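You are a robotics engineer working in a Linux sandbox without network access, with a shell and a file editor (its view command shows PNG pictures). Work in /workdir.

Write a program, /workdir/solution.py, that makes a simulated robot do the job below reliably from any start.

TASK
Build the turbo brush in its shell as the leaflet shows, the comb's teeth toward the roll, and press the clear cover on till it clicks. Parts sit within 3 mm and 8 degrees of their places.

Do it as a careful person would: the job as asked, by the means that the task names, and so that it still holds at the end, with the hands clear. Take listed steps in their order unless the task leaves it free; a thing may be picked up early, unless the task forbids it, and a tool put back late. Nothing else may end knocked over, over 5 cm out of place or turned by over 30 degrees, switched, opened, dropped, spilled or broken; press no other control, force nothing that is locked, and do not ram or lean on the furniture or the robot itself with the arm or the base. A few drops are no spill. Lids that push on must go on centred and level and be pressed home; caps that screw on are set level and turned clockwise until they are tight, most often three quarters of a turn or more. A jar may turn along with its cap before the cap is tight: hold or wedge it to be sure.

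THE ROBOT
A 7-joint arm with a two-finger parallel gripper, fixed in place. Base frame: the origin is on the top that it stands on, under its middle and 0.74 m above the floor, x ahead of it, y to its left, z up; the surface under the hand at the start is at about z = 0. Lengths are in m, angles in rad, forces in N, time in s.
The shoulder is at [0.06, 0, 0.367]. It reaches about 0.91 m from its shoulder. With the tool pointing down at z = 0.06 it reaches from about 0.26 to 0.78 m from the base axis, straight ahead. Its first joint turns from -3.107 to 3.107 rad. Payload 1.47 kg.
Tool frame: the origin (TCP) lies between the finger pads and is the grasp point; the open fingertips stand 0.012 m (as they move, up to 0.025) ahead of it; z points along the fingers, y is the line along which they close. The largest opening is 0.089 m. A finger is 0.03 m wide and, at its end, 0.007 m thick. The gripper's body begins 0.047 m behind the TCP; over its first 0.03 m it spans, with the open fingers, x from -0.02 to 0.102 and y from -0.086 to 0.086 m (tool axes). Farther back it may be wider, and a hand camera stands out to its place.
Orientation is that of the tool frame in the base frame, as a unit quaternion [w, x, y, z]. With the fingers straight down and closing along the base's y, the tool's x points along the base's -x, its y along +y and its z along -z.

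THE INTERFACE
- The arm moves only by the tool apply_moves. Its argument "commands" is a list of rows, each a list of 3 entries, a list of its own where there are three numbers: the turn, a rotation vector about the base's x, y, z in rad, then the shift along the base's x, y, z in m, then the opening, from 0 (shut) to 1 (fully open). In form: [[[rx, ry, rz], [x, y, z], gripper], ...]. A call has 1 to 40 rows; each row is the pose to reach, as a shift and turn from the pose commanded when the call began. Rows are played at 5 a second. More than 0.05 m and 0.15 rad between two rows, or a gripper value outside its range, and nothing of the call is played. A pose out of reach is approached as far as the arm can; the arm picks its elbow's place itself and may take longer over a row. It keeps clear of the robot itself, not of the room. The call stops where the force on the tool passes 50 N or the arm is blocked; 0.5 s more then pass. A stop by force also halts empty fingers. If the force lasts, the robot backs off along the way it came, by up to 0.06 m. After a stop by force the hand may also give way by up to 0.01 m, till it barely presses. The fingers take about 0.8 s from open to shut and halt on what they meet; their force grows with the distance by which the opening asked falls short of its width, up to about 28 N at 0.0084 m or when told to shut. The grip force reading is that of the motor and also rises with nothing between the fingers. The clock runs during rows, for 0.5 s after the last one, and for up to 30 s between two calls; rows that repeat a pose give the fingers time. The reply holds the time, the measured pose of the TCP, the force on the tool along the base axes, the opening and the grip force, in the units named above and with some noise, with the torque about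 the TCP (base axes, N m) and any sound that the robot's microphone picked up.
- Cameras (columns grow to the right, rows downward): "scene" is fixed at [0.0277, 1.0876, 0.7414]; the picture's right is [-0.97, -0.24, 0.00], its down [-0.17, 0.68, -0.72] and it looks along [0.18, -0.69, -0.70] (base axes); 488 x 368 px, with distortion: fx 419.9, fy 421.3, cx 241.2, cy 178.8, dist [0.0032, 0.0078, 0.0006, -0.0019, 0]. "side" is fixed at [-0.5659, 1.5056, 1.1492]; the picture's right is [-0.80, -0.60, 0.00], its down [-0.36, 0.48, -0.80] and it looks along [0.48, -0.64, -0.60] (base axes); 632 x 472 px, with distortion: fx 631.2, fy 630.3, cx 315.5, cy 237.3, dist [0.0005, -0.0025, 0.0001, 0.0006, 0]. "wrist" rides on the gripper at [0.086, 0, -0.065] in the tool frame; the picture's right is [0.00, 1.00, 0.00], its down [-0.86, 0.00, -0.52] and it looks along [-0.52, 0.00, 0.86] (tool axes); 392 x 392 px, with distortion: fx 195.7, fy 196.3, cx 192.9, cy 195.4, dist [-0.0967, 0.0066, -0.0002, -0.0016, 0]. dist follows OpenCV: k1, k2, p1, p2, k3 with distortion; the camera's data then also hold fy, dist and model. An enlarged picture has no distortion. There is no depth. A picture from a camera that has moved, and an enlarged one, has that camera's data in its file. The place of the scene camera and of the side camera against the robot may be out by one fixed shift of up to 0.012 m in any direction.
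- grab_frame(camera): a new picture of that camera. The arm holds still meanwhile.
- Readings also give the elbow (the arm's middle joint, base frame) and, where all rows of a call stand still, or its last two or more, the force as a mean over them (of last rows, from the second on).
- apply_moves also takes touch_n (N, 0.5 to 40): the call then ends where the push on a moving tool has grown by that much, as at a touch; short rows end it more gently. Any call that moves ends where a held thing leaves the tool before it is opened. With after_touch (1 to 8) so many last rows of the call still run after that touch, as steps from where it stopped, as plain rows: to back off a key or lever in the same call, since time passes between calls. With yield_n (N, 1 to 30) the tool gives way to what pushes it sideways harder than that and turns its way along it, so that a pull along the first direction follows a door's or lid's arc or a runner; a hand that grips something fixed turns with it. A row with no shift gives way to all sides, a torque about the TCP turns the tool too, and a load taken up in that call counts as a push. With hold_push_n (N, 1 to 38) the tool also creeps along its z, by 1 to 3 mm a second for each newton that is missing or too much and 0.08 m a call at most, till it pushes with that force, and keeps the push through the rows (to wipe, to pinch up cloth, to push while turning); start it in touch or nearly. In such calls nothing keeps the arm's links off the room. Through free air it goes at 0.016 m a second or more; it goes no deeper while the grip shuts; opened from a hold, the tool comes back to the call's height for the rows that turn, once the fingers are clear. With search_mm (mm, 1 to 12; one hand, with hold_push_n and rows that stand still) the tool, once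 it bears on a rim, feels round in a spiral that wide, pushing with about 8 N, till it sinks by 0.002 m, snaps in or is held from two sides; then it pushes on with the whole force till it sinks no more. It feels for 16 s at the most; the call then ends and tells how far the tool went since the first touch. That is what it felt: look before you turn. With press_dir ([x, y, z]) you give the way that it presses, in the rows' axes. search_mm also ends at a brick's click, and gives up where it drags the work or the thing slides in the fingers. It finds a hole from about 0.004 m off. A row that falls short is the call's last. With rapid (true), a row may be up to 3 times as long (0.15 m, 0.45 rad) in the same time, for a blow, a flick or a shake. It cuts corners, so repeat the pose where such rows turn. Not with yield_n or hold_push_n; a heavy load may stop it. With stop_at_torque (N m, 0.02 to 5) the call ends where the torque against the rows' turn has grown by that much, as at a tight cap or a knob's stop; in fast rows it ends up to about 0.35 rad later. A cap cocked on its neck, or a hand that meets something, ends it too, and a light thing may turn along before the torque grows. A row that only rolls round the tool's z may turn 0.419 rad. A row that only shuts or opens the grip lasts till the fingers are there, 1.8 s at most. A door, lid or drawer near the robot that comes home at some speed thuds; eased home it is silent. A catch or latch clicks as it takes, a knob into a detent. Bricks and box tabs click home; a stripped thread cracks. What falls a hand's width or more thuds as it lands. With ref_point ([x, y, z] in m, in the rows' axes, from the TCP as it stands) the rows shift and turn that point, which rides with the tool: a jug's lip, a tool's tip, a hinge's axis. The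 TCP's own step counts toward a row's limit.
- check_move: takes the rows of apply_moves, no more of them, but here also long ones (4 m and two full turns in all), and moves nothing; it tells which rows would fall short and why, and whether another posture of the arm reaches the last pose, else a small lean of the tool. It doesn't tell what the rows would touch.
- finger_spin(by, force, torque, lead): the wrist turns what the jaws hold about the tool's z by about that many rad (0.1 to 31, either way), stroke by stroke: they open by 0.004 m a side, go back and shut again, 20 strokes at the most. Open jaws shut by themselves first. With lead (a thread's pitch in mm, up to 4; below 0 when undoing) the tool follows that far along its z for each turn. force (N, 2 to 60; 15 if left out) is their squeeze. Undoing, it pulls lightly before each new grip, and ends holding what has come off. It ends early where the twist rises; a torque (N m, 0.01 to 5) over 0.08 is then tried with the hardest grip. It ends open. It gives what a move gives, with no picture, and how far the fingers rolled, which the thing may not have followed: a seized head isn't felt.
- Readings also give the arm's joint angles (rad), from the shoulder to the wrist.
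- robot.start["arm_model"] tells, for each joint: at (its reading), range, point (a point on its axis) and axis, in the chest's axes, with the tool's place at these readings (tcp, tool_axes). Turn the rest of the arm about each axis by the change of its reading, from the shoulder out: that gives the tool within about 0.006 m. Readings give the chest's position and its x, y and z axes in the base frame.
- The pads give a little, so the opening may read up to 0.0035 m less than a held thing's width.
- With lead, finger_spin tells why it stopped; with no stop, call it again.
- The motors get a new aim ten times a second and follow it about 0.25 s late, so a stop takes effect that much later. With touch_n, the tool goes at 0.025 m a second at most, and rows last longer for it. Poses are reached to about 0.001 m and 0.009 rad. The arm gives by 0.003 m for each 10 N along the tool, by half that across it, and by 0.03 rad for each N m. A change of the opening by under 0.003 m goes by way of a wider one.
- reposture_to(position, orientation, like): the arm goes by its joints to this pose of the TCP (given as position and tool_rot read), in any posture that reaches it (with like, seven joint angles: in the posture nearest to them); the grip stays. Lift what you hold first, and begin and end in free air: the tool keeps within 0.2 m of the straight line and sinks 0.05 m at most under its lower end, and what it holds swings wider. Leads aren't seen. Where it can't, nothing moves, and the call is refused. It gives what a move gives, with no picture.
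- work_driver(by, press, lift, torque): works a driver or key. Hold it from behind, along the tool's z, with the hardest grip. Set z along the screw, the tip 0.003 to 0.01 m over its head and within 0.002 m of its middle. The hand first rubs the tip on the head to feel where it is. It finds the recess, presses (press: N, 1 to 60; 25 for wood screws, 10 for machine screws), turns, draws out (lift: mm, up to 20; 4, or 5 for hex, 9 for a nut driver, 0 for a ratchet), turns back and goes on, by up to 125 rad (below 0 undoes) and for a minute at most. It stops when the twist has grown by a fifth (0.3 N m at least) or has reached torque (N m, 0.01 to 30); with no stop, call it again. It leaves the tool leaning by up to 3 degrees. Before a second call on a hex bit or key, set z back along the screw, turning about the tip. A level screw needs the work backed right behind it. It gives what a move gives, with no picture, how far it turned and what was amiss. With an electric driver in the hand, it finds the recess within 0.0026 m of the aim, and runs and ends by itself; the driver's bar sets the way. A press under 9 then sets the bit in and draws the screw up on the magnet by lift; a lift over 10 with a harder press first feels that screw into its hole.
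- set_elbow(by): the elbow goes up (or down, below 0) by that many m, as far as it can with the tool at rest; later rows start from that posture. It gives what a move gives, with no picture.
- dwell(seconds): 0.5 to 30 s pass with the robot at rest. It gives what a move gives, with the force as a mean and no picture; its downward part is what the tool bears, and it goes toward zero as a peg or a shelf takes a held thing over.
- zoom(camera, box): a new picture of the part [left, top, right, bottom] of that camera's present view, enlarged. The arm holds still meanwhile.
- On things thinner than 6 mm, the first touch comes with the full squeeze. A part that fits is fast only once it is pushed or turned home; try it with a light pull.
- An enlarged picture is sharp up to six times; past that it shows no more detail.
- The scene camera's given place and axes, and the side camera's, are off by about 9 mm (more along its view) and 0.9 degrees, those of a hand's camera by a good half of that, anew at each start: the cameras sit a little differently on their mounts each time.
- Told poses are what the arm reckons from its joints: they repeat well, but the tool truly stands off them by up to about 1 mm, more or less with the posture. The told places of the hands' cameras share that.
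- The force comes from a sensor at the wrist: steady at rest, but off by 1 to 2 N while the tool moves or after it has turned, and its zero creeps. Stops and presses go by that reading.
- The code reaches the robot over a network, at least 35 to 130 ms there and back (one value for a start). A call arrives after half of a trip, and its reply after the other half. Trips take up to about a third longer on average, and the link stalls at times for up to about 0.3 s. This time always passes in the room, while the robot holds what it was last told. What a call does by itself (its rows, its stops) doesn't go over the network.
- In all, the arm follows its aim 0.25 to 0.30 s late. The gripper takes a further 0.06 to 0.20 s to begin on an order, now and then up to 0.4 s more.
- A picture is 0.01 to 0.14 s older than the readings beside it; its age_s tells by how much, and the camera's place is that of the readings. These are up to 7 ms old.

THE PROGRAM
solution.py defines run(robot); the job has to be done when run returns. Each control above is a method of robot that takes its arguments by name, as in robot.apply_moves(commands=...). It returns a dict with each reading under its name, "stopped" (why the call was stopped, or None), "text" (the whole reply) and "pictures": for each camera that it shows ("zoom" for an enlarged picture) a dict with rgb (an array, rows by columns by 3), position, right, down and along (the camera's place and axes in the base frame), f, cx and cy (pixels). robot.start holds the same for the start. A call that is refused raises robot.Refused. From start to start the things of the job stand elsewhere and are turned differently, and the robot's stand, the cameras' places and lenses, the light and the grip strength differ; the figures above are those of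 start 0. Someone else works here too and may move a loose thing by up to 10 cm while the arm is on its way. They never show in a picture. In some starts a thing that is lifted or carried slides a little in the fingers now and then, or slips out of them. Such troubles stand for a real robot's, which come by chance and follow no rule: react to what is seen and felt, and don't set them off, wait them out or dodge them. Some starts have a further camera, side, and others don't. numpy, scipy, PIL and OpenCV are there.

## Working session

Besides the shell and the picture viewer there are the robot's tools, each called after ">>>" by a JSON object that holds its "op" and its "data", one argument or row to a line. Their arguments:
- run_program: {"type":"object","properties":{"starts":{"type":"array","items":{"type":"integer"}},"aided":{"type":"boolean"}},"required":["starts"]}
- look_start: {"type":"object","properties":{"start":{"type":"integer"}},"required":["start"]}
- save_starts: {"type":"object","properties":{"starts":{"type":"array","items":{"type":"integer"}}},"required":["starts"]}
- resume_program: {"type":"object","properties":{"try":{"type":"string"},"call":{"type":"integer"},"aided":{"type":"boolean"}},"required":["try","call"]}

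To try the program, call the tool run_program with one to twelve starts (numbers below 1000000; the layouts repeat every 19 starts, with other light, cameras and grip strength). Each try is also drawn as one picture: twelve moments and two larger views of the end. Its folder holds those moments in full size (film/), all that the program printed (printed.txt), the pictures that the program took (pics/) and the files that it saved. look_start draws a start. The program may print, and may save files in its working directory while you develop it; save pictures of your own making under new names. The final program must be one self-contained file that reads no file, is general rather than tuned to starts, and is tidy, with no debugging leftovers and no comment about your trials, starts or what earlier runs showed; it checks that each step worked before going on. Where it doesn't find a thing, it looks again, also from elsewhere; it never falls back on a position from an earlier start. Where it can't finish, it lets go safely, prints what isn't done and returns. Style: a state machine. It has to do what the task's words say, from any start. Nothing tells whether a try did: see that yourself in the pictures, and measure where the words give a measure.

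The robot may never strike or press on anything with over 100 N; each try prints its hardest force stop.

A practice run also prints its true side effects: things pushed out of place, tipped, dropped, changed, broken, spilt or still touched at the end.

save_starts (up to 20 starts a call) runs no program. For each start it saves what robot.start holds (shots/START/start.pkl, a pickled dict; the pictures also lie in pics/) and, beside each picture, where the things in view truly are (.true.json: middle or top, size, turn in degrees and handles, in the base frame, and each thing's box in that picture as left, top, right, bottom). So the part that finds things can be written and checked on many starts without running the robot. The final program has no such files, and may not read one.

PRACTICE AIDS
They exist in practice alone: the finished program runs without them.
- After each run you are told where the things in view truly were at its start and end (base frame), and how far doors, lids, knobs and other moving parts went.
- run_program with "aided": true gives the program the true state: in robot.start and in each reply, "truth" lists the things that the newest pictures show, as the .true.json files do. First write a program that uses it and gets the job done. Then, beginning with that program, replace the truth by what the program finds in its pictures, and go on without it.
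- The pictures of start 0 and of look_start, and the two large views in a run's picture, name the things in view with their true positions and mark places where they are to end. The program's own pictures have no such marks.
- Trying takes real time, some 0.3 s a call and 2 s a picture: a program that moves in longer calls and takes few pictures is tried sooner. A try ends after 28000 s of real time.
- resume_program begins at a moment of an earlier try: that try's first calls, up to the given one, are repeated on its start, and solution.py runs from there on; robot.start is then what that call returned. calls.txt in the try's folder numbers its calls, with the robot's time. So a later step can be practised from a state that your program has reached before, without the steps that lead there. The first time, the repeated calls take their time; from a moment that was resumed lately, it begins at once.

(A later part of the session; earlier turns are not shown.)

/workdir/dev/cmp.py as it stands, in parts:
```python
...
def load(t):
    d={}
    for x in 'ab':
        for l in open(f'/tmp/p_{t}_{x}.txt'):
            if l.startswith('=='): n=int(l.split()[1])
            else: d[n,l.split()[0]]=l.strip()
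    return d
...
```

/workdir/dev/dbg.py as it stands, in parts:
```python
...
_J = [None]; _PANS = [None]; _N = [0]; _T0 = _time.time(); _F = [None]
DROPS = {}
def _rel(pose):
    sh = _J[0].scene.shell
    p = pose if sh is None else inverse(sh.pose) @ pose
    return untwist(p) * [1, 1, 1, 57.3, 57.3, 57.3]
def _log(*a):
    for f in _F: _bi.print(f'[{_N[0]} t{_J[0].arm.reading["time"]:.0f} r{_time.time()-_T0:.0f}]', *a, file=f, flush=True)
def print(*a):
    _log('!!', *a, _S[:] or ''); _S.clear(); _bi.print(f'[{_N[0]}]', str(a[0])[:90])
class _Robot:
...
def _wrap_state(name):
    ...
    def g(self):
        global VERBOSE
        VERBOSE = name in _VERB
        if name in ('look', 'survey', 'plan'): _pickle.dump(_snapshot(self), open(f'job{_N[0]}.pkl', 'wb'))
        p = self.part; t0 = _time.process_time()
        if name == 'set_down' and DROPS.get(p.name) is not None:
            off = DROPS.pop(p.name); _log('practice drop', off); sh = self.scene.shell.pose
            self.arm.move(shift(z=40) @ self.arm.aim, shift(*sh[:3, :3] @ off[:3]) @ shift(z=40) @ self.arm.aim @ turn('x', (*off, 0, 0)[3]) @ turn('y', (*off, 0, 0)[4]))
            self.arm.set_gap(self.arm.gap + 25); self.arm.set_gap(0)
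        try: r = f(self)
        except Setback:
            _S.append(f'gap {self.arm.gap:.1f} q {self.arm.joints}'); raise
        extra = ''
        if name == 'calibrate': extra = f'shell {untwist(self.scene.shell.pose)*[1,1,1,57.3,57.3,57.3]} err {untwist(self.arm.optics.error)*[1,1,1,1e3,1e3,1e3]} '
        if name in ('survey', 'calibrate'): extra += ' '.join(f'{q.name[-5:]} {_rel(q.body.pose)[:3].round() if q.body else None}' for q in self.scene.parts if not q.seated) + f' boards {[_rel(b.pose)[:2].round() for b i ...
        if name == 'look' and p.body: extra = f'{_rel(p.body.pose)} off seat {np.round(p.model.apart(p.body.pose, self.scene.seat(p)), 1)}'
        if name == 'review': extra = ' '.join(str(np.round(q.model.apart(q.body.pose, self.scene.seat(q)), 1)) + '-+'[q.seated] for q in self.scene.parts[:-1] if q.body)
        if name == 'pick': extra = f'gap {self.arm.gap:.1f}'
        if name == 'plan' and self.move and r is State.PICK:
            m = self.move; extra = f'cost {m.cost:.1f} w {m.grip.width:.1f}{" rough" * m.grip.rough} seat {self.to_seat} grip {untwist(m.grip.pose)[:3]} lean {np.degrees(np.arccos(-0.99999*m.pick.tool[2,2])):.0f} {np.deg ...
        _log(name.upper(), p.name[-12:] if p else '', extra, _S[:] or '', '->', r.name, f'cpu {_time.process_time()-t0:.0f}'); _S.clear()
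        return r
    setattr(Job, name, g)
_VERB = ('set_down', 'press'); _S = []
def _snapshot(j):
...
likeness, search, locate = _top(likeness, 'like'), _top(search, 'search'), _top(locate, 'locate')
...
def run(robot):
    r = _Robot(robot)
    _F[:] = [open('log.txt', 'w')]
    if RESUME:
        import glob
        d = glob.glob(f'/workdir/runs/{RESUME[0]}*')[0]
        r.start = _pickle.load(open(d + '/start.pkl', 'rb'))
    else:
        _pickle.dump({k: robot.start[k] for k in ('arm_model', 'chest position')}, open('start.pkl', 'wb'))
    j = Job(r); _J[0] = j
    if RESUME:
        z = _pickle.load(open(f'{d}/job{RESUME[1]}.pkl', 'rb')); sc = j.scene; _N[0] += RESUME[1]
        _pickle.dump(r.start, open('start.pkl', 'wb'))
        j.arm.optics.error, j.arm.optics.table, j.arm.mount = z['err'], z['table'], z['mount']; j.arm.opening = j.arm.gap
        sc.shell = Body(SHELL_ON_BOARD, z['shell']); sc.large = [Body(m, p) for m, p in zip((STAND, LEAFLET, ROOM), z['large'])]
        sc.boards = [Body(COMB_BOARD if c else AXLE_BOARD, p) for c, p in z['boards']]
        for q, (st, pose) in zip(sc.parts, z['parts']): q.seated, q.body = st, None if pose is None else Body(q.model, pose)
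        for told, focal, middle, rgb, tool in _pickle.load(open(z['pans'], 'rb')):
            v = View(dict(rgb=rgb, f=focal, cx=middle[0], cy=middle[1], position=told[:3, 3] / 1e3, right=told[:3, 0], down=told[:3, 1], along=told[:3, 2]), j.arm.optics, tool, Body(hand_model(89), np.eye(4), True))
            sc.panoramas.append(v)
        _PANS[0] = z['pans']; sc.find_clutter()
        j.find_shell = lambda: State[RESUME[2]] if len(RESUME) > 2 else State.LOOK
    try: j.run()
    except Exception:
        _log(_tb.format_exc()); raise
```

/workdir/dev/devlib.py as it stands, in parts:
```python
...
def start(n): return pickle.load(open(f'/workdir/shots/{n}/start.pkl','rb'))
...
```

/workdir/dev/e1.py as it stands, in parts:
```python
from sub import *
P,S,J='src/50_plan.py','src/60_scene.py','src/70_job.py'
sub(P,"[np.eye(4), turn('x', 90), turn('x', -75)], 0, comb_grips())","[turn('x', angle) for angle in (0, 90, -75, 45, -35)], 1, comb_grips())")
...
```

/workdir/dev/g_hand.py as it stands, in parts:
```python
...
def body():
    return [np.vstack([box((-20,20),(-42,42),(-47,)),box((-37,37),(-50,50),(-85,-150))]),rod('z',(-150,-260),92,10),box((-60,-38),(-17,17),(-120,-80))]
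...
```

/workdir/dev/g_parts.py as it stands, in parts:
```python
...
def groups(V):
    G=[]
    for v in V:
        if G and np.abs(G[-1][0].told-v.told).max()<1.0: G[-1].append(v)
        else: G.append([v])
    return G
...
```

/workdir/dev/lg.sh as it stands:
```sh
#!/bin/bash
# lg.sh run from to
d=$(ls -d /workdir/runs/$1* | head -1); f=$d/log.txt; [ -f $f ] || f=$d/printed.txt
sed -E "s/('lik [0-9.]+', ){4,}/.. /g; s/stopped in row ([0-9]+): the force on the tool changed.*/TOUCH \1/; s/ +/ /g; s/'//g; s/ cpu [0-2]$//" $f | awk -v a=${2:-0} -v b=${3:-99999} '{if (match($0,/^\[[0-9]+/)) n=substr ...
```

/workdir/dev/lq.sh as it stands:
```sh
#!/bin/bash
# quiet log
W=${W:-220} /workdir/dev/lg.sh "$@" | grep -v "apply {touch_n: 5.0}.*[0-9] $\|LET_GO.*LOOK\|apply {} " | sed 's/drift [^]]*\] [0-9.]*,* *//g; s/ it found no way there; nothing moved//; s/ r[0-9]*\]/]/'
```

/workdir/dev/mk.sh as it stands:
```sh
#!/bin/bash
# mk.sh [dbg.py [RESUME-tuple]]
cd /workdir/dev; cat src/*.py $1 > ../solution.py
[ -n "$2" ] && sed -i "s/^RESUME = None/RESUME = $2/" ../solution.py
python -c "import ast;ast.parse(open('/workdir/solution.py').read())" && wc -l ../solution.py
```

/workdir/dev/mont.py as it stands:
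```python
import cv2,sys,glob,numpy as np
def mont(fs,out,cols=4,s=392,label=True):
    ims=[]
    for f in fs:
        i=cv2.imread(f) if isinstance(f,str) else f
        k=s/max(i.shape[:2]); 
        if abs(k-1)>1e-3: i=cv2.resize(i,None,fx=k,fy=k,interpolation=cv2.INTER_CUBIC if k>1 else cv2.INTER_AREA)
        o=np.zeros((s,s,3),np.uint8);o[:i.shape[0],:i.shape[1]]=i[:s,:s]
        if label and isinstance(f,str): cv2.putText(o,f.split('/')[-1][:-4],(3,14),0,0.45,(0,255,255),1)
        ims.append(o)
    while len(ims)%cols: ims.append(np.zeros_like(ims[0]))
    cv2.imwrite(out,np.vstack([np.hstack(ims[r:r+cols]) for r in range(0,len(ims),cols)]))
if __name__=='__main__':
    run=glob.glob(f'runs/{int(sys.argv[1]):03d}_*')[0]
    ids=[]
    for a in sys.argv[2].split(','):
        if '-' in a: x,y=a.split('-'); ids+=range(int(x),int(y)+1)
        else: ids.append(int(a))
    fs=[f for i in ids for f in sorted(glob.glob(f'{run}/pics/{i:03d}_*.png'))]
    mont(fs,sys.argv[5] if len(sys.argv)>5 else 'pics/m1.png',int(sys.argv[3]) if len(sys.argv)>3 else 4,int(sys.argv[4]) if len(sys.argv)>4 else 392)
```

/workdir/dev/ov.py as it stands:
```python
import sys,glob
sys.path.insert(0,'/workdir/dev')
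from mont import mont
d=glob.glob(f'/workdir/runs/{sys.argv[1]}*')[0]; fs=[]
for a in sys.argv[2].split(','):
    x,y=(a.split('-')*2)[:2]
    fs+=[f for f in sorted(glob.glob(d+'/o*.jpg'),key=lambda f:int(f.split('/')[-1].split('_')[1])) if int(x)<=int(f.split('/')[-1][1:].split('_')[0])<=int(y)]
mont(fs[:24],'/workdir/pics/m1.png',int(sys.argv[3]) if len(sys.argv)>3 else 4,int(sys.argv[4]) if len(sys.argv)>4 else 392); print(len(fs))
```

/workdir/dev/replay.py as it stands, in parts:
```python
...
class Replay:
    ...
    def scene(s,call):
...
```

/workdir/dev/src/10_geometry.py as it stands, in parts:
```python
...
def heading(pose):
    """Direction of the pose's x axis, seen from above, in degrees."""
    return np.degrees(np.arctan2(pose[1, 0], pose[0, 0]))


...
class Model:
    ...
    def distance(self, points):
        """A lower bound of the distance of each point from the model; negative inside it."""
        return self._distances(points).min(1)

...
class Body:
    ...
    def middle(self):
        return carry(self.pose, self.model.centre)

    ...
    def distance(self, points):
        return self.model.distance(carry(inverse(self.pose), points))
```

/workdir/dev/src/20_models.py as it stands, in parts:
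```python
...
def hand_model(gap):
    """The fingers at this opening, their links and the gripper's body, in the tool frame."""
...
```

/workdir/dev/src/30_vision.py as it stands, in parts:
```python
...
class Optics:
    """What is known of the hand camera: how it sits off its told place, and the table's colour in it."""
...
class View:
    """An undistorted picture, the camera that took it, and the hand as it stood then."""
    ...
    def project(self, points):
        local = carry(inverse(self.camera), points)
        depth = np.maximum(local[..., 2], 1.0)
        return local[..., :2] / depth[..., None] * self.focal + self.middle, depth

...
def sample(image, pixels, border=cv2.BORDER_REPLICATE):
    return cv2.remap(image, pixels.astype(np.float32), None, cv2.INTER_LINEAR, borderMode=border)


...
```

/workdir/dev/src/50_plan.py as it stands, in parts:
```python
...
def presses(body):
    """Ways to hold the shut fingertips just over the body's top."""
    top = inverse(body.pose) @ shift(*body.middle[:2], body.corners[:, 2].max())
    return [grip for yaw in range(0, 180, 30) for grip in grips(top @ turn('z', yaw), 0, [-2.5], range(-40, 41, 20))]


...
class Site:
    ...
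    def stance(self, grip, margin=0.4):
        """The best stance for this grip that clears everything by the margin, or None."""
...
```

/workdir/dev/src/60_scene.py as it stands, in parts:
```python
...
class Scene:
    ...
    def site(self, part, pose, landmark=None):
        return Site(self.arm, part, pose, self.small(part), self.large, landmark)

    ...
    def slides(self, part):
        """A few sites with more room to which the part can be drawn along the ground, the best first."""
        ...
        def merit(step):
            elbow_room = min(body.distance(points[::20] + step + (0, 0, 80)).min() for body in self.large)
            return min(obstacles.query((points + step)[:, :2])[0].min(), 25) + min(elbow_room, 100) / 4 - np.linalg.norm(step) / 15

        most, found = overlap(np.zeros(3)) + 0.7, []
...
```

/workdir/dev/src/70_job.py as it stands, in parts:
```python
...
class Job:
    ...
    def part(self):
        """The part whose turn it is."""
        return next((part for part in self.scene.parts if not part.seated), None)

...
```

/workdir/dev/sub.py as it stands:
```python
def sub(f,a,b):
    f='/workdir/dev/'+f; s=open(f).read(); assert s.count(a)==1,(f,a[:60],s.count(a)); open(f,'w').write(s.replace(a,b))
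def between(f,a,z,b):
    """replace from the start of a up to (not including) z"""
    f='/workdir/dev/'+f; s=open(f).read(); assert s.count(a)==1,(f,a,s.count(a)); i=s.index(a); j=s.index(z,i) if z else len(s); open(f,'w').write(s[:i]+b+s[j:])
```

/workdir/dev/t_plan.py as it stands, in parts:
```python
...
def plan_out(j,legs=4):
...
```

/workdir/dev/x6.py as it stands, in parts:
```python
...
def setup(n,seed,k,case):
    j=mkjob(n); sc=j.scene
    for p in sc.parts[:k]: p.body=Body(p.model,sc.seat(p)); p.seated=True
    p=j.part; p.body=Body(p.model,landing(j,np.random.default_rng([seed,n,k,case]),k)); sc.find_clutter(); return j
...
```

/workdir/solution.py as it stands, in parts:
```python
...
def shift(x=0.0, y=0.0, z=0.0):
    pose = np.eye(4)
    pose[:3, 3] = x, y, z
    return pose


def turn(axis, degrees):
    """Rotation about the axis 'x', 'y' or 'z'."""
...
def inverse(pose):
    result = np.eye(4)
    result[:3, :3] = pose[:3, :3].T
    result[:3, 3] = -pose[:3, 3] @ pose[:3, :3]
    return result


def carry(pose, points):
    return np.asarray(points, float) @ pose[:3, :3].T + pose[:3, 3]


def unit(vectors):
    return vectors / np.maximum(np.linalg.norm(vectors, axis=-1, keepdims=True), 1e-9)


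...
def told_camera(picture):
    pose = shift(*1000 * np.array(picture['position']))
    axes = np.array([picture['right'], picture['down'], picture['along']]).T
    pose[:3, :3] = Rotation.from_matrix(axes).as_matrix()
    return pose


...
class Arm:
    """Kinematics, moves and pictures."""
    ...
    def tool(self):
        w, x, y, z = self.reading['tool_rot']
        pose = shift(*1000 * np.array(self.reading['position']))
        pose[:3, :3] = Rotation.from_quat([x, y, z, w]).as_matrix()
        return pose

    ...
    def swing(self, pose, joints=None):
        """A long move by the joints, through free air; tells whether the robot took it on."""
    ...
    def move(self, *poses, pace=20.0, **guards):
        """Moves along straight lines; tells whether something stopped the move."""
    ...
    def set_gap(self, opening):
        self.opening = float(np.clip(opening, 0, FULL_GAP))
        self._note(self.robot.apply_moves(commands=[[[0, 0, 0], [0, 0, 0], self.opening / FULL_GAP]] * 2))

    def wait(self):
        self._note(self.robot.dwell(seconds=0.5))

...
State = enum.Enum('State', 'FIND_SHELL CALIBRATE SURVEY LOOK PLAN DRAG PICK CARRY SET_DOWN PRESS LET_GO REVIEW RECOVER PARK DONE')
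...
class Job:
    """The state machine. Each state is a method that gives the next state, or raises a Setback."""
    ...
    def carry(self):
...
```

```bash
cd /workdir/dev; cat > e2.py <<'EOF'
from sub import *
P,S,J='src/50_plan.py','src/60_scene.py','src/70_job.py'
sub(S,'''            elbow_room = min(body.distance(points[::20] + step + (0, 0, 80)).min() for body in self.large)
            return min(obstacles.query((points + step)[:, :2])[0].min(), 25) + min(elbow_room, 100) / 4 - np.linalg.norm(step) / 15
''','''            room = obstacles.query((points + step)[:, :2])[0].min()
            elbow_room = min(body.distance(points[::20] + step + (0, 0, 80)).min() for body in self.large)
            overreach = np.linalg.norm((part.body.middle + step - self.arm.pivots[1])[:2]) - 650
            return min(room, 25) + min(elbow_room, 100) / 3 - max(overreach, 0) / 3 - np.linalg.norm(step) / 15
''')
EOF
python e2.py; ./mk.sh; cat > x7.py <<'EOF'
from x6 import *
for n,case in (2,2),(6,0):
    j=setup(n,1,2,case); sc=j.scene; p=j.part
    st=sc.site(p,p.body.pose); print(n,p.body.middle.round(),heading(p.body.pose),[ (s.pose[:3,3]-p.body.pose[:3,3]).round() for s in sc.slides(p)], sum(bool(st.stance(g)) for g in presses(p.body)), sum(bool(st.stance(g)) for g in p.grips))
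    print(plan_out(j,6))
EOF
export OMP_NUM_THREADS=1 OPENBLAS_NUM_THREADS=1; python x7.py
```

```text
1829 ../solution.pyTraceback (most recent call last):
  File "/workdir/dev/x7.py", line 1, in <module>
    from x6 import *
  File "/workdir/dev/x6.py", line 3, in <module>
    seed,k,cases=map(int,sys.argv[1:4])
    ^^^^^^^^^^^^
ValueError: not enough values to unpack (expected 3, got 0)
```

```bash
cd /workdir/dev; sed -i 's/^seed,k,cases=map(int,sys.argv\[1:4\])$//; s/^if __name__==.__main__.:$/&\n  seed,k,cases=map(int,sys.argv[1:4])/' x6.py; export OMP_NUM_THREADS=1 OPENBLAS_NUM_THREADS=1; python x7.py
```

```text
2 [ 734. -381.    4.] -120.89142806960388 [array([-12.,  10.,   0.])] 40 0
(True, ' | w0 g0.2 [lean 20 c0.2 op5.5] -> STOP[281.  -6.   1.] [lean 20 c0.2 op5.5] 1s | w0 g0.2 [lean 20 c0.2 op5.5] -> STOP[243.   4.   1.] [lean 20 c0.2 op5.5] 1s | w0 g0.2 [lean 20 c0.2 op5.5] -> STOP[167.  -2.   1.] [lean 20 c0.2 op5.5] 1s | w30 g2.6 [lean 0 c1.2 op5.5] -> STOP[-11.  26.  43.] [lean 0 c0.0 op5.5] 2s | w7 g3.7 [lean 62 c2.8 op5.5] -> seat [lean 0 c0.0 op5.5] 0s')
6 [ 146. -219.    4.] -19.231824162668907 [] 132 0
(False, ' | NONE 2s')
```

```bash
cd /workdir/dev; python - <<'EOF'
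from sub import *
sub('dbg.py',"DROPS = {}\n","DROPS = {}; FALLS = {}\n")
sub('dbg.py',"""        try: r = f(self)
        except Setback:""","""        if name == 'carry' and FALLS.get(p.name) and self.to_seat:
            FALLS[p.name] -= 1; rng = np.random.default_rng(int(abs(self.arm.tool[0, 3]) * 100) + _N[0])
            step = (self.move.site.stance(self.move.grip.shut).loaded.hover - self.arm.tool)[:3, 3] * (1, 1, 0) * rng.uniform(0.05, 1) + np.r_[rng.normal(0, 10, 2), rng.uniform(0, 25)]
            self.arm.move(shift(*step) @ self.arm.aim @ turn('x', rng.normal(0, 10)) @ turn('y', rng.normal(0, 6)), touch_n=10)
            _log('practice drop at', _rel(self.arm.tool @ p.body.pose).round()); self.arm.set_gap(self.arm.gap + 12); self.arm.set_gap(0)
        try: r = f(self)
        except Setback:""")
sub('dbg.py',"if name == 'plan' and self.move and r is State.PICK:","if name == 'plan' and self.move and r in (State.PICK, State.DRAG):")
sub('dbg.py',"_VERB = ('set_down', 'press')","_VERB = ('set_down', 'press', 'drag')")
sub('dbg.py',"_S.clear(); _bi.print(f'[{_N[0]}]', str(a[0])[:90])","_S.clear(); _Q.append(f'{_N[0]} {str(a[0])[:44]}')\n_Q = []")
sub('dbg.py',"        _log(_tb.format_exc()); raise","        _log(_tb.format_exc()); raise\n    _bi.print(len(_Q) - 1, 'setbacks;', _Q[-1])")
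EOF
cat > mkr.sh <<'EOF'
#!/bin/bash
# mkr.sh "FALLS dict" n_seated_to_stop
cd /workdir/dev; ./mk.sh dbg.py; cat >> ../solution.py <<EOT
FALLS.update($1)
_look0 = Job.look
def _look1(self):
    if sum(p.seated for p in self.scene.parts) >= $2: return State.DONE
    return _look0(self)
Job.look = _look1
EOT
EOF
chmod +x mkr.sh; ./mkr.sh "{'second bearing block':1,'comb':2}" 3
cat > sm.sh <<'EOF'
#!/bin/bash
# sm.sh RUN : one-line story per try
for f in /workdir/runs/$1*/log.txt; do python - $f <<'EOT'
import sys,re
out=[]
for l in open(sys.argv[1]):
    m=re.match(r'\[(\d+) t(\d+) r\d+\] (.*)',l)
    if not m:
        if 'Error' in l: out.append('CRASH '+l.strip())
        continue
    n,_,t=m.groups()
    if t.startswith('practice drop'): out.append(f'\n   DROP{n}')
    elif t.startswith('PLAN') and 'cost' in t:
        w=re.search(r' w ([\d.]+)( rough)? seat (\w+)',t); out.append(f"{t.split(' cost')[0].split()[-1][:4]}{float(w[1]):.0f}{'R'*bool(w[2])}{'*'*(w[3]=='True')}")
    elif t.startswith('!!'): out.append(f"[{n} {re.sub(r'(the|first|second|bearing) ','',t[3:].split(' [')[0])[:42]}]")
print(sys.argv[1].split('/')[-2],' '.join(out))
EOT
done
EOF
chmod +x sm.sh; ./sm.sh 034_start206
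```

```text
1976 ../solution.py
034_start206 bloc8* bloc8* [124 PICK: hand fell short (stopped in row 5: h] bloc16 bloc16 bloc8* [259 CARRY: arm was stopped on its way (held th] bloc8* comb3* [363 PICK: hand fell short (stopped in row 5: h] comb3* roll32* gear38 gear8* turb43* neck35* cove14* [702 The brush is built and its cover is on. ]
```

>>> {"op": "run_program", "data": {
  "starts": [17,5,1,3,9,15],
  "aided": true
}}

```text
start 17: the program ran to its end; ended at 1062 s after 673 calls; force stops 0; side effects: none; picture: runs/035_start17/film.png
truly, at the start (base frame, m): red comb middle [0.155, -0.364, 0.024], turned -121.0 degrees; bearing block middle [0.313, -0.227, 0.013], turned -67.0 degrees; bearing block middle [0.251, -0.244, 0.013], turned -27.0 degrees; small brush roll middle [0.208, 0.106, 0.034], turned -89.0 degrees; green turbine middle [0.288, 0.109, 0.034], turned -89.0 degrees; orange gear middle [0.378, 0.153, 0.034], turned -89.0 degrees; hose neck middle [0.436, 0.259, 0.019], turned -3.0 degrees; clear turbo brush cover middle [0.324, -0.372, 0.029], turned -105.0 degrees; turbo brush leaflet middle [0.583, -0.167, 0.133], turned -89.0 degrees; turbo brush shell middle [0.258, -0.105, 0.026], turned -90.0 degrees; axle board middle [0.303, 0.107, 0.019], turned -89.0 degrees
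truly, at the end (base frame, m): red comb middle [0.19, -0.105, 0.028], turned -90.0 degrees; bearing block middle [0.212, -0.172, 0.026], turned 90.0 degrees; bearing block middle [0.212, -0.037, 0.026], turned 90.0 degrees; small brush roll middle [0.208, 0.106, 0.034], turned -89.0 degrees; green turbine middle [0.288, 0.109, 0.034], turned -89.0 degrees; orange gear middle [0.378, 0.153, 0.034], turned -89.0 degrees; hose neck middle [0.436, 0.259, 0.019], turned -3.0 degrees; clear turbo brush cover middle [0.324, -0.373, 0.029], turned -105.0 degrees; turbo brush shell middle [0.258, -0.104, 0.026], turned -90.0 degrees; comb board middle [0.129, -0.349, 0.011], turned -121.0 degrees; axle board middle [0.303, 0.107, 0.019], turned -89.0 degrees; turbo brush leaflet middle [0.583, -0.167, 0.133], turned -89.0 degrees
5 setbacks; 673 Not in place: brush roll, gear, turbine, hos

start 5: the program ran to its end; ended at 969 s after 589 calls; force stops 0; side effects: none; picture: runs/035_start5/film.png
truly, at the start (base frame, m): red comb middle [0.142, -0.337, 0.024], turned -120.0 degrees; bearing block middle [0.238, -0.252, 0.013], turned 14.0 degrees; bearing block middle [0.311, -0.26, 0.013], turned 24.0 degrees; small brush roll middle [0.2, 0.112, 0.034], turned -81.0 degrees; green turbine middle [0.279, 0.126, 0.034], turned -81.0 degrees; orange gear middle [0.361, 0.183, 0.034], turned -81.0 degrees; hose neck middle [0.465, 0.187, 0.019], turned 121.0 degrees; clear turbo brush cover middle [0.319, -0.4, 0.029], turned 90.0 degrees; comb board middle [0.116, -0.322, 0.011], turned -120.0 degrees; turbo brush shell middle [0.258, -0.105, 0.026], turned -90.0 degrees; white cone deck middle [0.382, -0.56, 0.01], turned -90.0 degrees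; turbo brush leaflet middle [0.586, -0.105, 0.133], turned -90.0 degrees; orange dust skirt middle [0.242, -0.62, 0.014], turned -90.0 degrees
truly, at the end (base frame, m): red comb middle [0.191, -0.105, 0.028], turned -90.0 degrees; bearing block middle [0.213, -0.173, 0.026], turned 90.0 degrees; bearing block middle [0.212, -0.037, 0.026], turned -90.0 degrees; small brush roll middle [0.2, 0.112, 0.034], turned -81.0 degrees; green turbine middle [0.279, 0.126, 0.034], turned -81.0 degrees; orange gear middle [0.361, 0.183, 0.034], turned -81.0 degrees; hose neck middle [0.465, 0.187, 0.019], turned 121.0 degrees; clear turbo brush cover middle [0.319, -0.4, 0.029], turned 90.0 degrees; turbo brush shell middle [0.259, -0.105, 0.026], turned -90.0 degrees; axle board middle [0.293, 0.127, 0.019], turned -81.0 degrees; comb board middle [0.116, -0.322, 0.011], turned -120.0 degrees; turbo brush leaflet middle [0.586, -0.105, 0.133], turned -90.0 degrees
3 setbacks; 589 Not in place: brush roll, gear, turbine, hos

start 1: the program ran to its end; ended at 718 s after 536 calls; force stops 0; side effects: none; picture: runs/035_start1/film.png
truly, at the start (base frame, m): red comb middle [0.358, -0.052, 0.024], turned -142.0 degrees; bearing block middle [0.297, -0.09, 0.022], turned -148.0 degrees; bearing block middle [0.505, 0.026, 0.004], turned 10.0 degrees; small brush roll middle [0.67, 0.322, 0.034], turned -133.0 degrees; green turbine middle [0.729, 0.269, 0.034], turned -133.0 degrees; orange gear middle [0.825, 0.239, 0.034], turned -133.0 degrees; hose neck middle [0.585, 0.423, 0.019], turned 46.0 degrees; clear turbo brush cover middle [0.465, -0.201, 0.029], turned 131.0 degrees; comb board middle [0.34, -0.028, 0.011], turned -142.0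 degrees; turbo brush shell middle [0.532, 0.167, 0.026], turned -135.0 degrees; turbo brush leaflet middle [0.764, -0.064, 0.133], turned -135.0 degrees; white cone deck middle [0.298, -0.242, 0.01], turned -135.0 degrees; orange dust skirt middle [0.157, -0.185, 0.014], turned -135.0 degrees
truly, at the end (base frame, m): red comb middle [0.486, 0.215, 0.028], turned -135.0 degrees; bearing block middle [0.452, 0.152, 0.026], turned 46.0 degrees; bearing block middle [0.548, 0.248, 0.026], turned 45.0 degrees; small brush roll middle [0.67, 0.322, 0.034], turned -133.0 degrees; green turbine middle [0.729, 0.269, 0.034], turned -133.0 degrees; orange gear middle [0.825, 0.239, 0.034], turned -133.0 degrees; hose neck middle [0.585, 0.423, 0.019], turned 46.0 degrees; clear turbo brush cover middle [0.465, -0.201, 0.029], turned 131.0 degrees; turbo brush shell middle [0.533, 0.167, 0.026], turned -135.0 degrees; axle board middle [0.739, 0.258, 0.019], turned -133.0 degrees; comb board middle [0.34, -0.028, 0.011], turned -142.0 degrees; turbo brush leaflet middle [0.764, -0.064, 0.133], turned -135.0 degrees
5 setbacks; 536 Not in place: brush roll, gear, turbine, hos

start 3: the program ran to its end; ended at 885 s after 659 calls; force stops 0; side effects: none; picture: runs/035_start3/film.png
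truly, at the start (base frame, m): red comb middle [0.737, 0.133, 0.024], turned 9.0 degrees; bearing block middle [0.742, 0.197, 0.013], turned -153.0 degrees; bearing block middle [0.541, 0.331, 0.013], turned -119.0 degrees; small brush roll middle [0.294, 0.195, 0.034], turned -2.0 degrees; green turbine middle [0.296, 0.275, 0.034], turned -2.0 degrees; orange gear middle [0.255, 0.366, 0.034], turned -2.0 degrees; hose neck middle [0.379, 0.312, 0.028], turned -179.0 degrees; clear turbo brush cover middle [0.819, 0.329, 0.029], turned -2.0 degrees; turbo brush shell middle [0.555, 0.208, 0.026], turned 0.0 degrees; axle board middle [0.298, 0.289, 0.019], turned -2.0 degrees; comb board middle [0.741, 0.104, 0.011], turned 9.0 degrees; turbo brush leaflet middle [0.555, 0.536, 0.133], turned 0.0 degrees
truly, at the end (base frame, m): red comb middle [0.556, 0.141, 0.028], turned 0.0 degrees; bearing block middle [0.488, 0.162, 0.026], turned 0.0 degrees; bearing block middle [0.624, 0.162, 0.026], turned -180.0 degrees; small brush roll middle [0.294, 0.195, 0.034], turned -2.0 degrees; green turbine middle [0.296, 0.275, 0.034], turned -2.0 degrees; orange gear middle [0.255, 0.366, 0.034], turned -2.0 degrees; hose neck middle [0.379, 0.312, 0.028], turned -179.0 degrees; clear turbo brush cover middle [0.819, 0.329, 0.029], turned -2.0 degrees; turbo brush shell middle [0.555, 0.208, 0.026], turned 0.0 degrees; comb board middle [0.741, 0.104, 0.011], turned 9.0 degrees; axle board middle [0.298, 0.289, 0.019], turned -2.0 degrees; turbo brush leaflet middle [0.555, 0.536, 0.133], turned 0.0 degrees
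8 setbacks; 659 Not in place: brush roll, gear, turbine, hos

start 9: the program ran to its end; ended at 715 s after 535 calls; force stops 0; side effects: none; picture: runs/035_start9/film.png
truly, at the start (base frame, m): red comb middle [0.716, 0.236, 0.024], turned 5.0 degrees; bearing block middle [0.376, 0.292, 0.013], turned 2.0 degrees; bearing block middle [0.421, 0.377, 0.013], turned 24.0 degrees; small brush roll middle [0.255, 0.145, 0.034], turned -3.0 degrees; green turbine middle [0.258, 0.225, 0.034], turned -3.0 degrees; orange gear middle [0.219, 0.317, 0.034], turned -3.0 degrees; hose neck middle [0.244, 0.431, 0.019], turned 50.0 degrees; clear turbo brush cover middle [0.801, 0.384, 0.029], turned -92.0 degrees; turbo brush shell middle [0.505, 0.208, 0.026], turned 0.0 degrees; axle board middle [0.26, 0.239, 0.019], turned -3.0 degrees
truly, at the end (base frame, m): red comb middle [0.513, 0.159, 0.012], turned 1.0 degrees; bearing block middle [0.438, 0.162, 0.026], turned 0.0 degrees; bearing block middle [0.573, 0.162, 0.026], turned 0.0 degrees; small brush roll middle [0.255, 0.145, 0.034], turned -3.0 degrees; green turbine middle [0.258, 0.225, 0.034], turned -3.0 degrees; orange gear middle [0.219, 0.317, 0.034], turned -3.0 degrees; hose neck middle [0.244, 0.431, 0.019], turned 50.0 degrees; clear turbo brush cover middle [0.801, 0.384, 0.029], turned -92.0 degrees; turbo brush shell middle [0.505, 0.208, 0.026], turned 0.0 degrees; comb board middle [0.718, 0.206, 0.011], turned 5.0 degrees; axle board middle [0.26, 0.239, 0.019], turned -3.0 degrees; turbo brush leaflet middle [0.505, 0.535, 0.133], turned 0.0 degrees
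17 setbacks; 535 Not in place: comb, brush roll, gear, turbin

start 15: the program ran to its end; ended at 803 s after 564 calls; force stops 0; side effects: none; picture: runs/035_start15/film.png
truly, at the start (base frame, m): red comb middle [0.135, -0.431, 0.024], turned -106.0 degrees; bearing block middle [0.428, -0.238, 0.013], turned -140.0 degrees; bearing block middle [0.097, -0.298, 0.013], turned -29.0 degrees; small brush roll middle [0.2, 0.003, 0.034], turned -88.0 degrees; green turbine middle [0.28, 0.007, 0.034], turned -88.0 degrees; orange gear middle [0.369, 0.053, 0.034], turned -88.0 degrees; hose neck middle [0.429, 0.145, 0.019], turned -70.0 degrees; clear turbo brush cover middle [0.298, -0.459, 0.029], turned -111.0 degrees; turbo brush shell middle [0.258, -0.205, 0.026], turned -90.0 degrees; turbo brush leaflet middle [0.569, -0.144, 0.133], turned -92.0 degrees; axle board middle [0.295, 0.005, 0.019], turned -88.0 degrees; comb board middle [0.107, -0.423, 0.011], turned -106.0 degrees
truly, at the end (base frame, m): red comb middle [0.191, -0.205, 0.028], turned 91.0 degrees; bearing block middle [0.213, -0.273, 0.026], turned -89.0 degrees; bearing block middle [0.211, -0.137, 0.026], turned 90.0 degrees; small brush roll middle [0.2, 0.003, 0.034], turned -88.0 degrees; green turbine middle [0.28, 0.007, 0.034], turned -88.0 degrees; orange gear middle [0.369, 0.053, 0.034], turned -88.0 degrees; hose neck middle [0.429, 0.145, 0.019], turned -70.0 degrees; clear turbo brush cover middle [0.299, -0.457, 0.029], turned -111.0 degrees; turbo brush shell middle [0.258, -0.205, 0.026], turned -89.0 degrees; axle board middle [0.295, 0.005, 0.019], turned -88.0 degrees; comb board middle [0.107, -0.423, 0.011], turned -106.0 degrees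; turbo brush leaflet middle [0.569, -0.144, 0.133], turned -92.0 degrees
5 setbacks; 564 Not in place: brush roll, gear, turbine, hos
```

```bash
cd /workdir/dev; ./sm.sh 035; W=200 ./lq.sh 035_start15 440 570 | grep "LOOK\|PLAN\|SURVEY" | cut -c1-170; W=200 ./lq.sh 035_start9 340 460 | grep "LOOK\|PLAN\|SURVEY\|drop" | cut -c1-170 | head
```

```text
035_start1 bloc16 bloc8* bloc16* 
   DROP159 [163 CARRY: block has slipped out] bloc8 bloc8* comb3* 
   DROP312 [316 CARRY: comb has slipped out] comb5* 
   DROP381 [385 CARRY: comb has slipped out] comb30 comb7* [471 PICK: hand fell short (stopped in row 7: f] comb7* [491 PICK: hand fell short (stopped in row 7: f] comb7* [536 Not in place: brush roll, gear, turbine, h]
035_start15 bloc8* bloc8* 
   DROP132 [136 CARRY: block has slipped out] bloc8* comb3* 
   DROP255 [259 CARRY: comb has slipped out] comb30 comb7* 
   DROP360 [364 CARRY: comb has slipped out] comb30 comb7* [456 PICK: hand fell short (stopped in row 8: f] comb7* [476 PICK: hand fell short (stopped in row 8: f] comb30 comb7* [564 Not in place: brush roll, gear, turbine, h]
035_start17 bloc8* bloc16* 
   DROP125 [129 CARRY: block has slipped out] bloc16 [188 CARRY: arm was stopped on its way (held th] bloc16 [261 CARRY: arm was stopped on its way (held th] bloc16 bloc8* comb3* 
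   DROP420 [424 CARRY: comb has slipped out] comb30 comb7 comb3* 
   DROP574 [578 CARRY: comb has slipped out] comb3* [673 Not in place: brush roll, gear, turbine, h]
035_start3 bloc8* [81 CARRY: block has slipped out] bloc8* [144 SET_DOWN: block has slipped out] bloc8* 
   DROP217 [221 CARRY: block has slipped out] bloc8 [288 CARRY: block has slipped out] bloc8 bloc8* comb3* 
   DROP428 [432 CARRY: comb has slipped out] comb5* [493 PICK: hand fell short (stopped in row 6: f] comb5* [515 PICK: hand fell short (stopped in row 6: f] comb7* 
   DROP539 [543 CARRY: comb has slipped out] comb30 comb3* [659 Not in place: brush roll, gear, turbine, h]
035_start5 bloc8* bloc16* 
   DROP131 [135 CARRY: block has slipped out] bloc8 bloc8* comb3* 
   DROP283 [287 CARRY: comb has slipped out] comb30 comb7 comb3* 
   DROP424 [428 CARRY: comb has slipped out] comb30 comb7 comb3* [589 Not in place: brush roll, gear, turbine, h]
035_start9 bloc8* bloc8* 
   DROP120 [124 CARRY: block has slipped out] bloc26R [184 CARRY: hand fell short (stopped in row 5: ] bloc8 [264 CARRY: there is no free way for arm] bloc8* comb3* 
   DROP361 [365 CARRY: comb has slipped out] comb30 [420 PICK: hand fell short (stopped in row 6: h] [462 PLAN: there is no way to grip comb] [468 PLAN: there is no way to grip comb] [474 PLAN: there is no way to grip comb] [480 PLAN: there is no way to grip comb] [486 PLAN: there is no way to grip comb] [492 PLAN: there is no way to grip comb] [498 PLAN: there is no way to grip comb] [504 PLAN: there is no way to grip comb] [510 PLAN: there is no way to grip comb] [516 PLAN: there is no way to grip comb] [522 PLAN: there is no way to grip comb] [528 PLAN: there is no way to grip comb] [535 Not in place: comb, brush roll, gear, turb]
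[442 t631] LOOK comb [ -11.53 -4.46 42.9 -0.16 -125.98 -128.49] off seat [80.2 91.1] [loc 0.84] -> PLAN
[448 t631] PLAN comb cost 7.6 w 6.6 seat True grip [18. 10.31 44.27] lean 63 0 to [ 0. -69. 13.] -> PICK
[458 t652] RECOVER comb -> LOOK
[464 t660] LOOK comb [-11.38 -4.31 43.19 0.23 125.82 128.74] off seat [80.4 91.3] [loc 0.83] -> PLAN
[470 t660] PLAN comb cost 7.7 w 6.6 seat True grip [21.31 10.31 45.48] lean 63 10 to [ 0. -69. 13.] -> PICK
[478 t679] RECOVER comb -> LOOK
[484 t686] LOOK comb [-11.39 -4.26 43.19 0.2 125.81 128.74] off seat [80.4 91.3] [loc 0.83] -> PLAN
[490 t686] PLAN comb cost 2.3 w 30.2 seat False grip [-0. 22.26 15. ] lean 1 2 to [238. 41. 58.] -> PICK
[510 t726] LOOK comb [263.33 30.38 59.7 59.79 -84.97 -84.76] off seat [271.7 108.6] -> REVIEW
[527 t752] LOOK comb [264.32 30.12 58.9 58.04 -83.54 -84.45] off seat [272.4 109.4] [loc 0.69] -> PLAN
[533 t752] PLAN comb cost 6.8 w 6.6 seat True grip [18. 10.31 44.27] lean 61 0 to [ 0. -69. 13.] -> PICK
[564 t802] LOOK comb [ -0.19 -69.52 12.73 -0.45 0.04 0.29] off seat [0.5 0.5] [loc 0.82] -> LOOK
[345 t442] LOOK comb [211. 26.34 9.47 0.09 -0.09 4.65] off seat [231.4 4.6] [loc 0.80] -> PLAN
[351 t442] PLAN comb cost 0.0 w 3.0 seat True grip [-0. 0. 47.29] lean 0 0 to [ -0. -69. 13.] -> PICK
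[361 t466] practice drop at [ 42. -53. 86. 5. -5. 4.]
[367 t471] RECOVER comb -> SURVEY
[399 t493] SURVEY comb comb [ 11. -30. 15.] roll [-250. -63. 33.] gear [-286. 109. 34.] rbine [-247. 17. 33.] neck [-261. 223. 19.] cover [297. 176. -0.] boards [array([2
[405 t521] LOOK comb [ 10.36 -29.19 14.84 -3.94 -127.55 123.28] off seat [29.3 88.1] [loc 0.75] -> PLAN
[411 t521] PLAN comb cost 5.5 w 30.2 seat False grip [ 15. -25.06 15. ] lean 2 0 to [-11. -4. 43.] -> PICK
[424 t544] RECOVER comb -> SURVEY
[456 t565] SURVEY comb comb [ 8. -63. 19.] roll [-250. -63. 34.] gear [-286. 109. 34.] rbine [-247. 17. 34.] neck [-263. 225. 17.] cover [296. 177. -1.] boards [array([21
```

```bash
cd /workdir/dev; W=200 ./lq.sh 035_start9 411 470 | grep -v REVIEW | cut -c1-200 | head -12; for r in "035_start1 460 492" "035_start15 448 477" "035_start3 480 516"; do W=200 ./lq.sh $r | grep "apply\|PLAN\|LOOK" | cut -c1-150; done; python ov.py 035_start9 405-418,462 4 390
```

```text
[411 t521] PLAN comb cost 5.5 w 30.2 seat False grip [ 15. -25.06 15. ] lean 2 0 to [-11. -4. 43.] -> PICK
[418 t534] apply {touch_n: 2} [ -5.18 -43.63 38.38] F [0. 0.2 0.1] T [-0.04 0.02 0. ] 34.1 TOUCH 4
[420 t536] apply {touch_n: 12} [ -6.38 -44.03 56.38] F [ 0.2 0.1 -0. ] T [-0.01 0.03 -0. ] 0.0 stopped in row 6: the held thing left the tool; the commanded pose is 
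[420 t538] !! PICK: the hand fell short (stopped in row 6: the held thing left the tool; the commanded pose is now the measured one) [edge 0.75, edge 0.75, gap 0.0 q [ 0.32 0.53 0.03 2.25 0.03 0.
[424 t544] RECOVER comb -> SURVEY
[456 t565] SURVEY comb comb [ 8. -63. 19.] roll [-250. -63. 34.] gear [-286. 109. 34.] rbine [-247. 17. 34.] neck [-263. 225. 17.] cover [296. 177. -1.] boards [array([211., 26.]), array([-245., 
[462 t588] LOOK comb [ 8.16 -63.61 17.81 -104.39 -1.27 0.92] off seat [ 24.8 104.4] [loc 0.81] -> PLAN
[462 t588] !! PLAN: there is no way to grip the comb [gap 3.9 q [0.31 0.29 0. 2.22 0.14 0.6 1.77]]
[462 t588] RECOVER comb -> LOOK
[468 t598] LOOK comb [ 8.15 -63.6 17.81 -104.5 -1.3 0.88] off seat [ 24.8 104.5] [loc 0.82] -> PLAN
[468 t598] !! PLAN: there is no way to grip the comb [gap 3.9 q [ 0.33 0.35 0.02 2.11 -0.03 0.76 -0.15]]
[468 t598] RECOVER comb -> LOOK
[463 t613] PLAN comb cost 6.8 w 6.6 seat True grip [18. 10.31 44.27] lean 62 0 to [ 0. -69. 13.] -> PICK
[471 t627] apply {touch_n: 5.0} [ 5.55 -20.44 55.05] F [ 0.21 -0.35 0.5 ] T [-0.01 -0.01 0.01] 18.0 TOUCH 7
[473 t634] RECOVER comb -> LOOK
[479 t641] LOOK comb [-11.71 26.36 43.29 89.79 -0.04 0.09] off seat [81.1 89.8] [loc 0.80] -> PLAN
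[485 t641] PLAN comb cost 6.5 w 6.6 seat True grip [18. 10.31 44.27] lean 62 0 to [ 0. -69. 13.] -> PICK
[491 t651] apply {touch_n: 5.0} [ 5.69 -20.44 55.05] F [-0.21 -0.07 1.4 ] T [-0.11 -0.05 -0.07] 18.0 TOUCH 7
[448 t631] PLAN comb cost 7.6 w 6.6 seat True grip [18. 10.31 44.27] lean 63 0 to [ 0. -69. 13.] -> PICK
[456 t645] apply {touch_n: 5.0} [ 7.17 -22.69 54.38] F [-0.4 -1. 1.2] T [-0.11 0.01 -0.01] 18.0 TOUCH 8
[458 t652] RECOVER comb -> LOOK
[464 t660] LOOK comb [-11.38 -4.31 43.19 0.23 125.82 128.74] off seat [80.4 91.3] [loc 0.83] -> PLAN
[470 t660] PLAN comb cost 7.7 w 6.6 seat True grip [21.31 10.31 45.48] lean 63 10 to [ 0. -69. 13.] -> PICK
[476 t672] apply {touch_n: 5.0} [ 11.47 -23.49 54.67] F [-0.4 -0. 0.8] T [-0.06 -0.02 -0.03] 13.6 TOUCH 8
[481 t654] LOOK comb [154.94 -94.24 21.44 -84.23 -0.31 20.39] off seat [151.9 86.7] [loc 0.78] -> PLAN
[487 t654] PLAN comb cost 6.6 w 5.4 seat True grip [-21.57 -7.47 46.95] lean 62 10 to [ 0. -69. 13.] -> PICK
[493 t665] apply {touch_n: 5.0} [122.62 -40.93 44.63] F [ 0. -0.1 0.3] T [0.03 0.01 0.02] 9.9 TOUCH 6
[495 t672] RECOVER comb -> LOOK
[501 t680] LOOK comb [155.02 -94.19 21.35 -84.15 -0.34 20.33] off seat [152. 86.6] [loc 0.77] -> PLAN
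[507 t680] PLAN comb cost 6.0 w 5.4 seat True grip [-21.57 -7.47 46.95] lean 62 10 to [ 0. -69. 13.] -> PICK
[515 t692] apply {touch_n: 5.0} [121.93 -42.03 46.13] F [0.6 0.6 1.2] T [ 0.08 0.05 -0.06] 12.0 TOUCH 6
6
```

View /workdir/pics/m1.png

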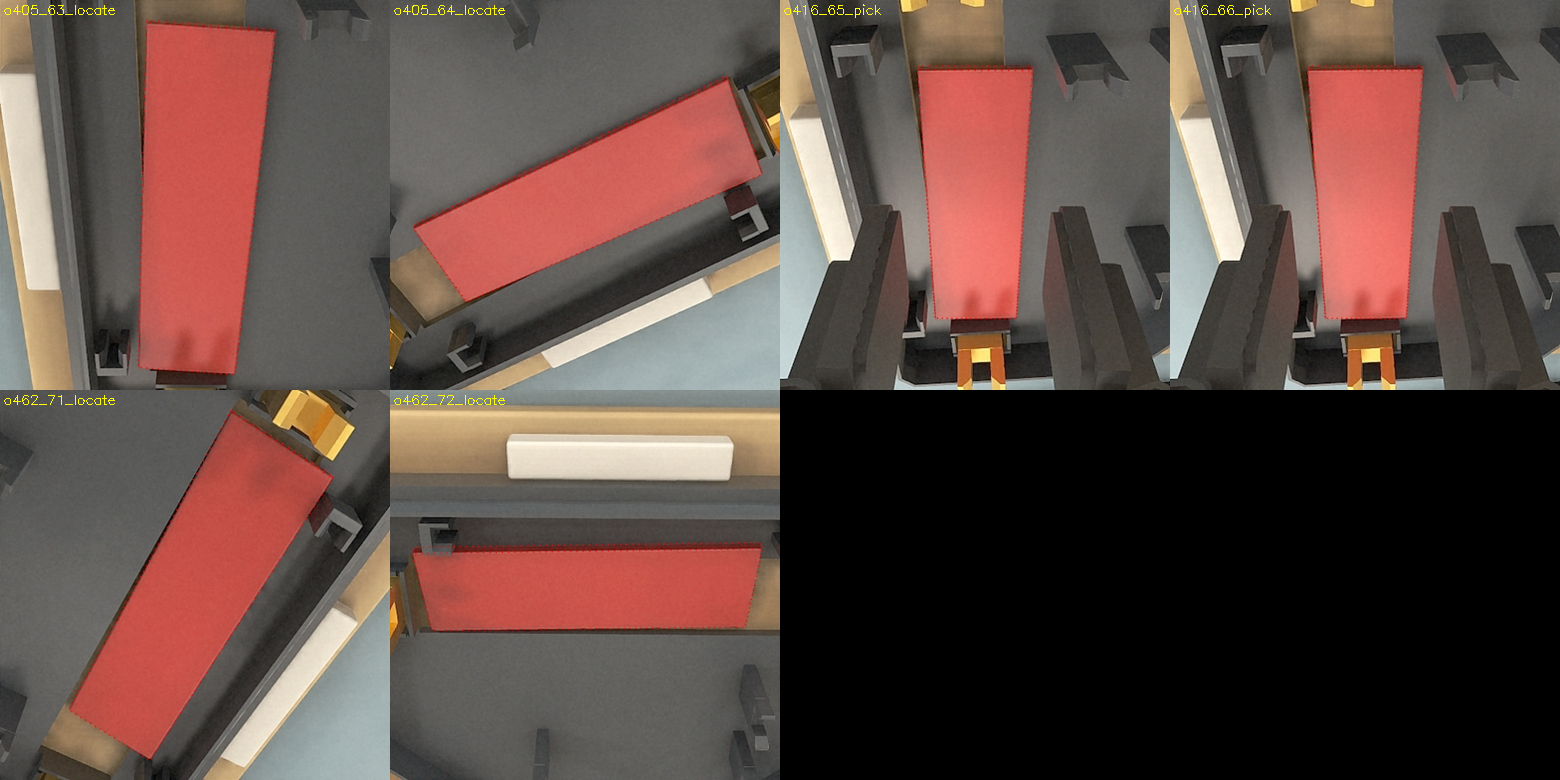

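```bash
cd /workdir/dev; ./mk.sh; cat >> ../solution.py <<'EOF'

import pickle
def run(robot):
    arm = Arm(robot); cam = robot.start['pictures']['scene']; C = told_camera(cam); out = []
    p = np.array([380., 560, 330]); d = unit(p - C[:3, 3]); z = unit(np.array([0, 0, -1.]) + d[2] * d)
    for k, x in enumerate((-d, np.cross(d, z))):
        pose = shift(*p); pose[:3, :3] = np.c_[x, np.cross(z, x), z]
        print(arm.swing(pose))
        for gap in (89, 45, 18, 3) if k == 0 else (18,):
            arm.set_gap(gap); arm.wait()
            l = carry(inverse(C) @ arm.tool, (0, 0, -55)); u, v = l[:2] / l[2] * cam['f'] + (cam['cx'], cam['cy'])
            r = robot.zoom(camera='scene', box=[int(u - 60), int(v - 60), int(u + 60), int(v + 60)])
            out.append((r['pictures']['zoom'], arm.tool, arm.gap))
    pickle.dump(out, open('hand.pkl', 'wb'))
EOF
```

```text
1829 ../solution.py
```

>>> {"op": "run_program", "data": {
  "starts": [0],
  "aided": true
}}

```text
start 0: the program ran to its end; ended at 18 s after 19 calls; force stops 0; side effects: none; picture: runs/036_start0/film.png
truly, at the start (base frame, m): red comb middle [0.257, 0.267, 0.024], turned -82.0 degrees; bearing block middle [0.119, 0.349, 0.013], turned 123.0 degrees; bearing block middle [0.273, 0.167, 0.004], turned 48.0 degrees; small brush roll middle [0.155, 0.693, 0.034], turned -87.0 degrees; green turbine middle [0.234, 0.698, 0.034], turned -87.0 degrees; orange gear middle [0.322, 0.746, 0.034], turned -87.0 degrees; hose neck middle [0.102, 0.511, 0.019], turned -112.0 degrees; clear turbo brush cover middle [0.397, 0.288, 0.029], turned -84.0 degrees; white cone deck middle [0.382, 0.04, 0.01], turned -90.0 degrees; turbo brush leaflet middle [0.586, 0.495, 0.133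], turned -90.0 degrees; comb board middle [0.227, 0.262, 0.011], turned -82.0 degrees; orange dust skirt middle [0.242, -0.02, 0.014], turned -90.0 degrees; mesh shroud middle [0.377, -0.11, 0.025], turned -90.0 degrees; turbo brush shell middle [0.258, 0.495, 0.026], turned -90.0 degrees
truly, at the end (base frame, m): red comb middle [0.257, 0.267, 0.024], turned -82.0 degrees; bearing block middle [0.119, 0.349, 0.013], turned 123.0 degrees; bearing block middle [0.273, 0.167, 0.004], turned 48.0 degrees; small brush roll middle [0.155, 0.693, 0.034], turned -87.0 degrees; green turbine middle [0.234, 0.698, 0.034], turned -87.0 degrees; orange gear middle [0.322, 0.746, 0.034], turned -87.0 degrees; hose neck middle [0.102, 0.511, 0.019], turned -112.0 degrees; clear turbo brush cover middle [0.397, 0.288, 0.029], turned -84.0 degrees; turbo brush leaflet middle [0.586, 0.495, 0.133], turned -90.0 degrees; turbo brush shell middle [0.258, 0.495, 0.026], turned -90.0 degrees; axle board middle [0.249, 0.697, 0.019], turned -87.0 degrees
True
True
```

```bash
cd /workdir/dev; cat > hv.py <<'EOF'
from devlib import *
out=pickle.load(open('/workdir/runs/036_start0/hand.pkl','rb')); ims=[]
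DY,DZ=map(float,sys.argv[1:3]); k=4
for i,(pic,tool,gap) in enumerate(out):
    if i==1: continue
    v=View(pic,Optics()); ys,zs=np.meshgrid(np.arange(-95,95,1/k),np.arange(-125,35,1/k))
    pts=np.stack([0*ys,ys+DY,zs+DZ],-1) if i<4 else np.stack([ys+DY*float(sys.argv[3]),0*ys,zs+DZ],-1)
    im=sample(v.image,v.project(carry(tool,pts))[0]); im=(255*(np.clip(im[...,::-1],0,255)/255)**0.55).astype(np.uint8).copy()
    for y in range(-80,81,20): cv2.line(im,((y+95)*k,0),((y+95)*k,12),(0,255,255)); cv2.putText(im,str(y),((y+95)*k-10,24),0,0.4,(0,255,255))
    for z in range(-120,31,20): cv2.line(im,(0,(z+125)*k),(12,(z+125)*k),(0,255,255)); cv2.putText(im,str(z),(14,(z+125)*k+4),0,0.4,(0,255,255))
    for s in hand_model(round(gap)).solids:
        q=(s[:,[1 if i<4 else 0,2]]+(95,125))*k
        cv2.polylines(im,[cv2.convexHull(q.astype(np.int32))],True,(0,0,255),1)
    ims.append(im); print(gap)
cv2.imwrite('/workdir/pics/m1.png',np.vstack([np.hstack(ims[:2]),np.hstack(ims[2:4])]))
EOF
python hv.py 0 0 0
```

```text
89.0
17.9
2.6
17.6
```

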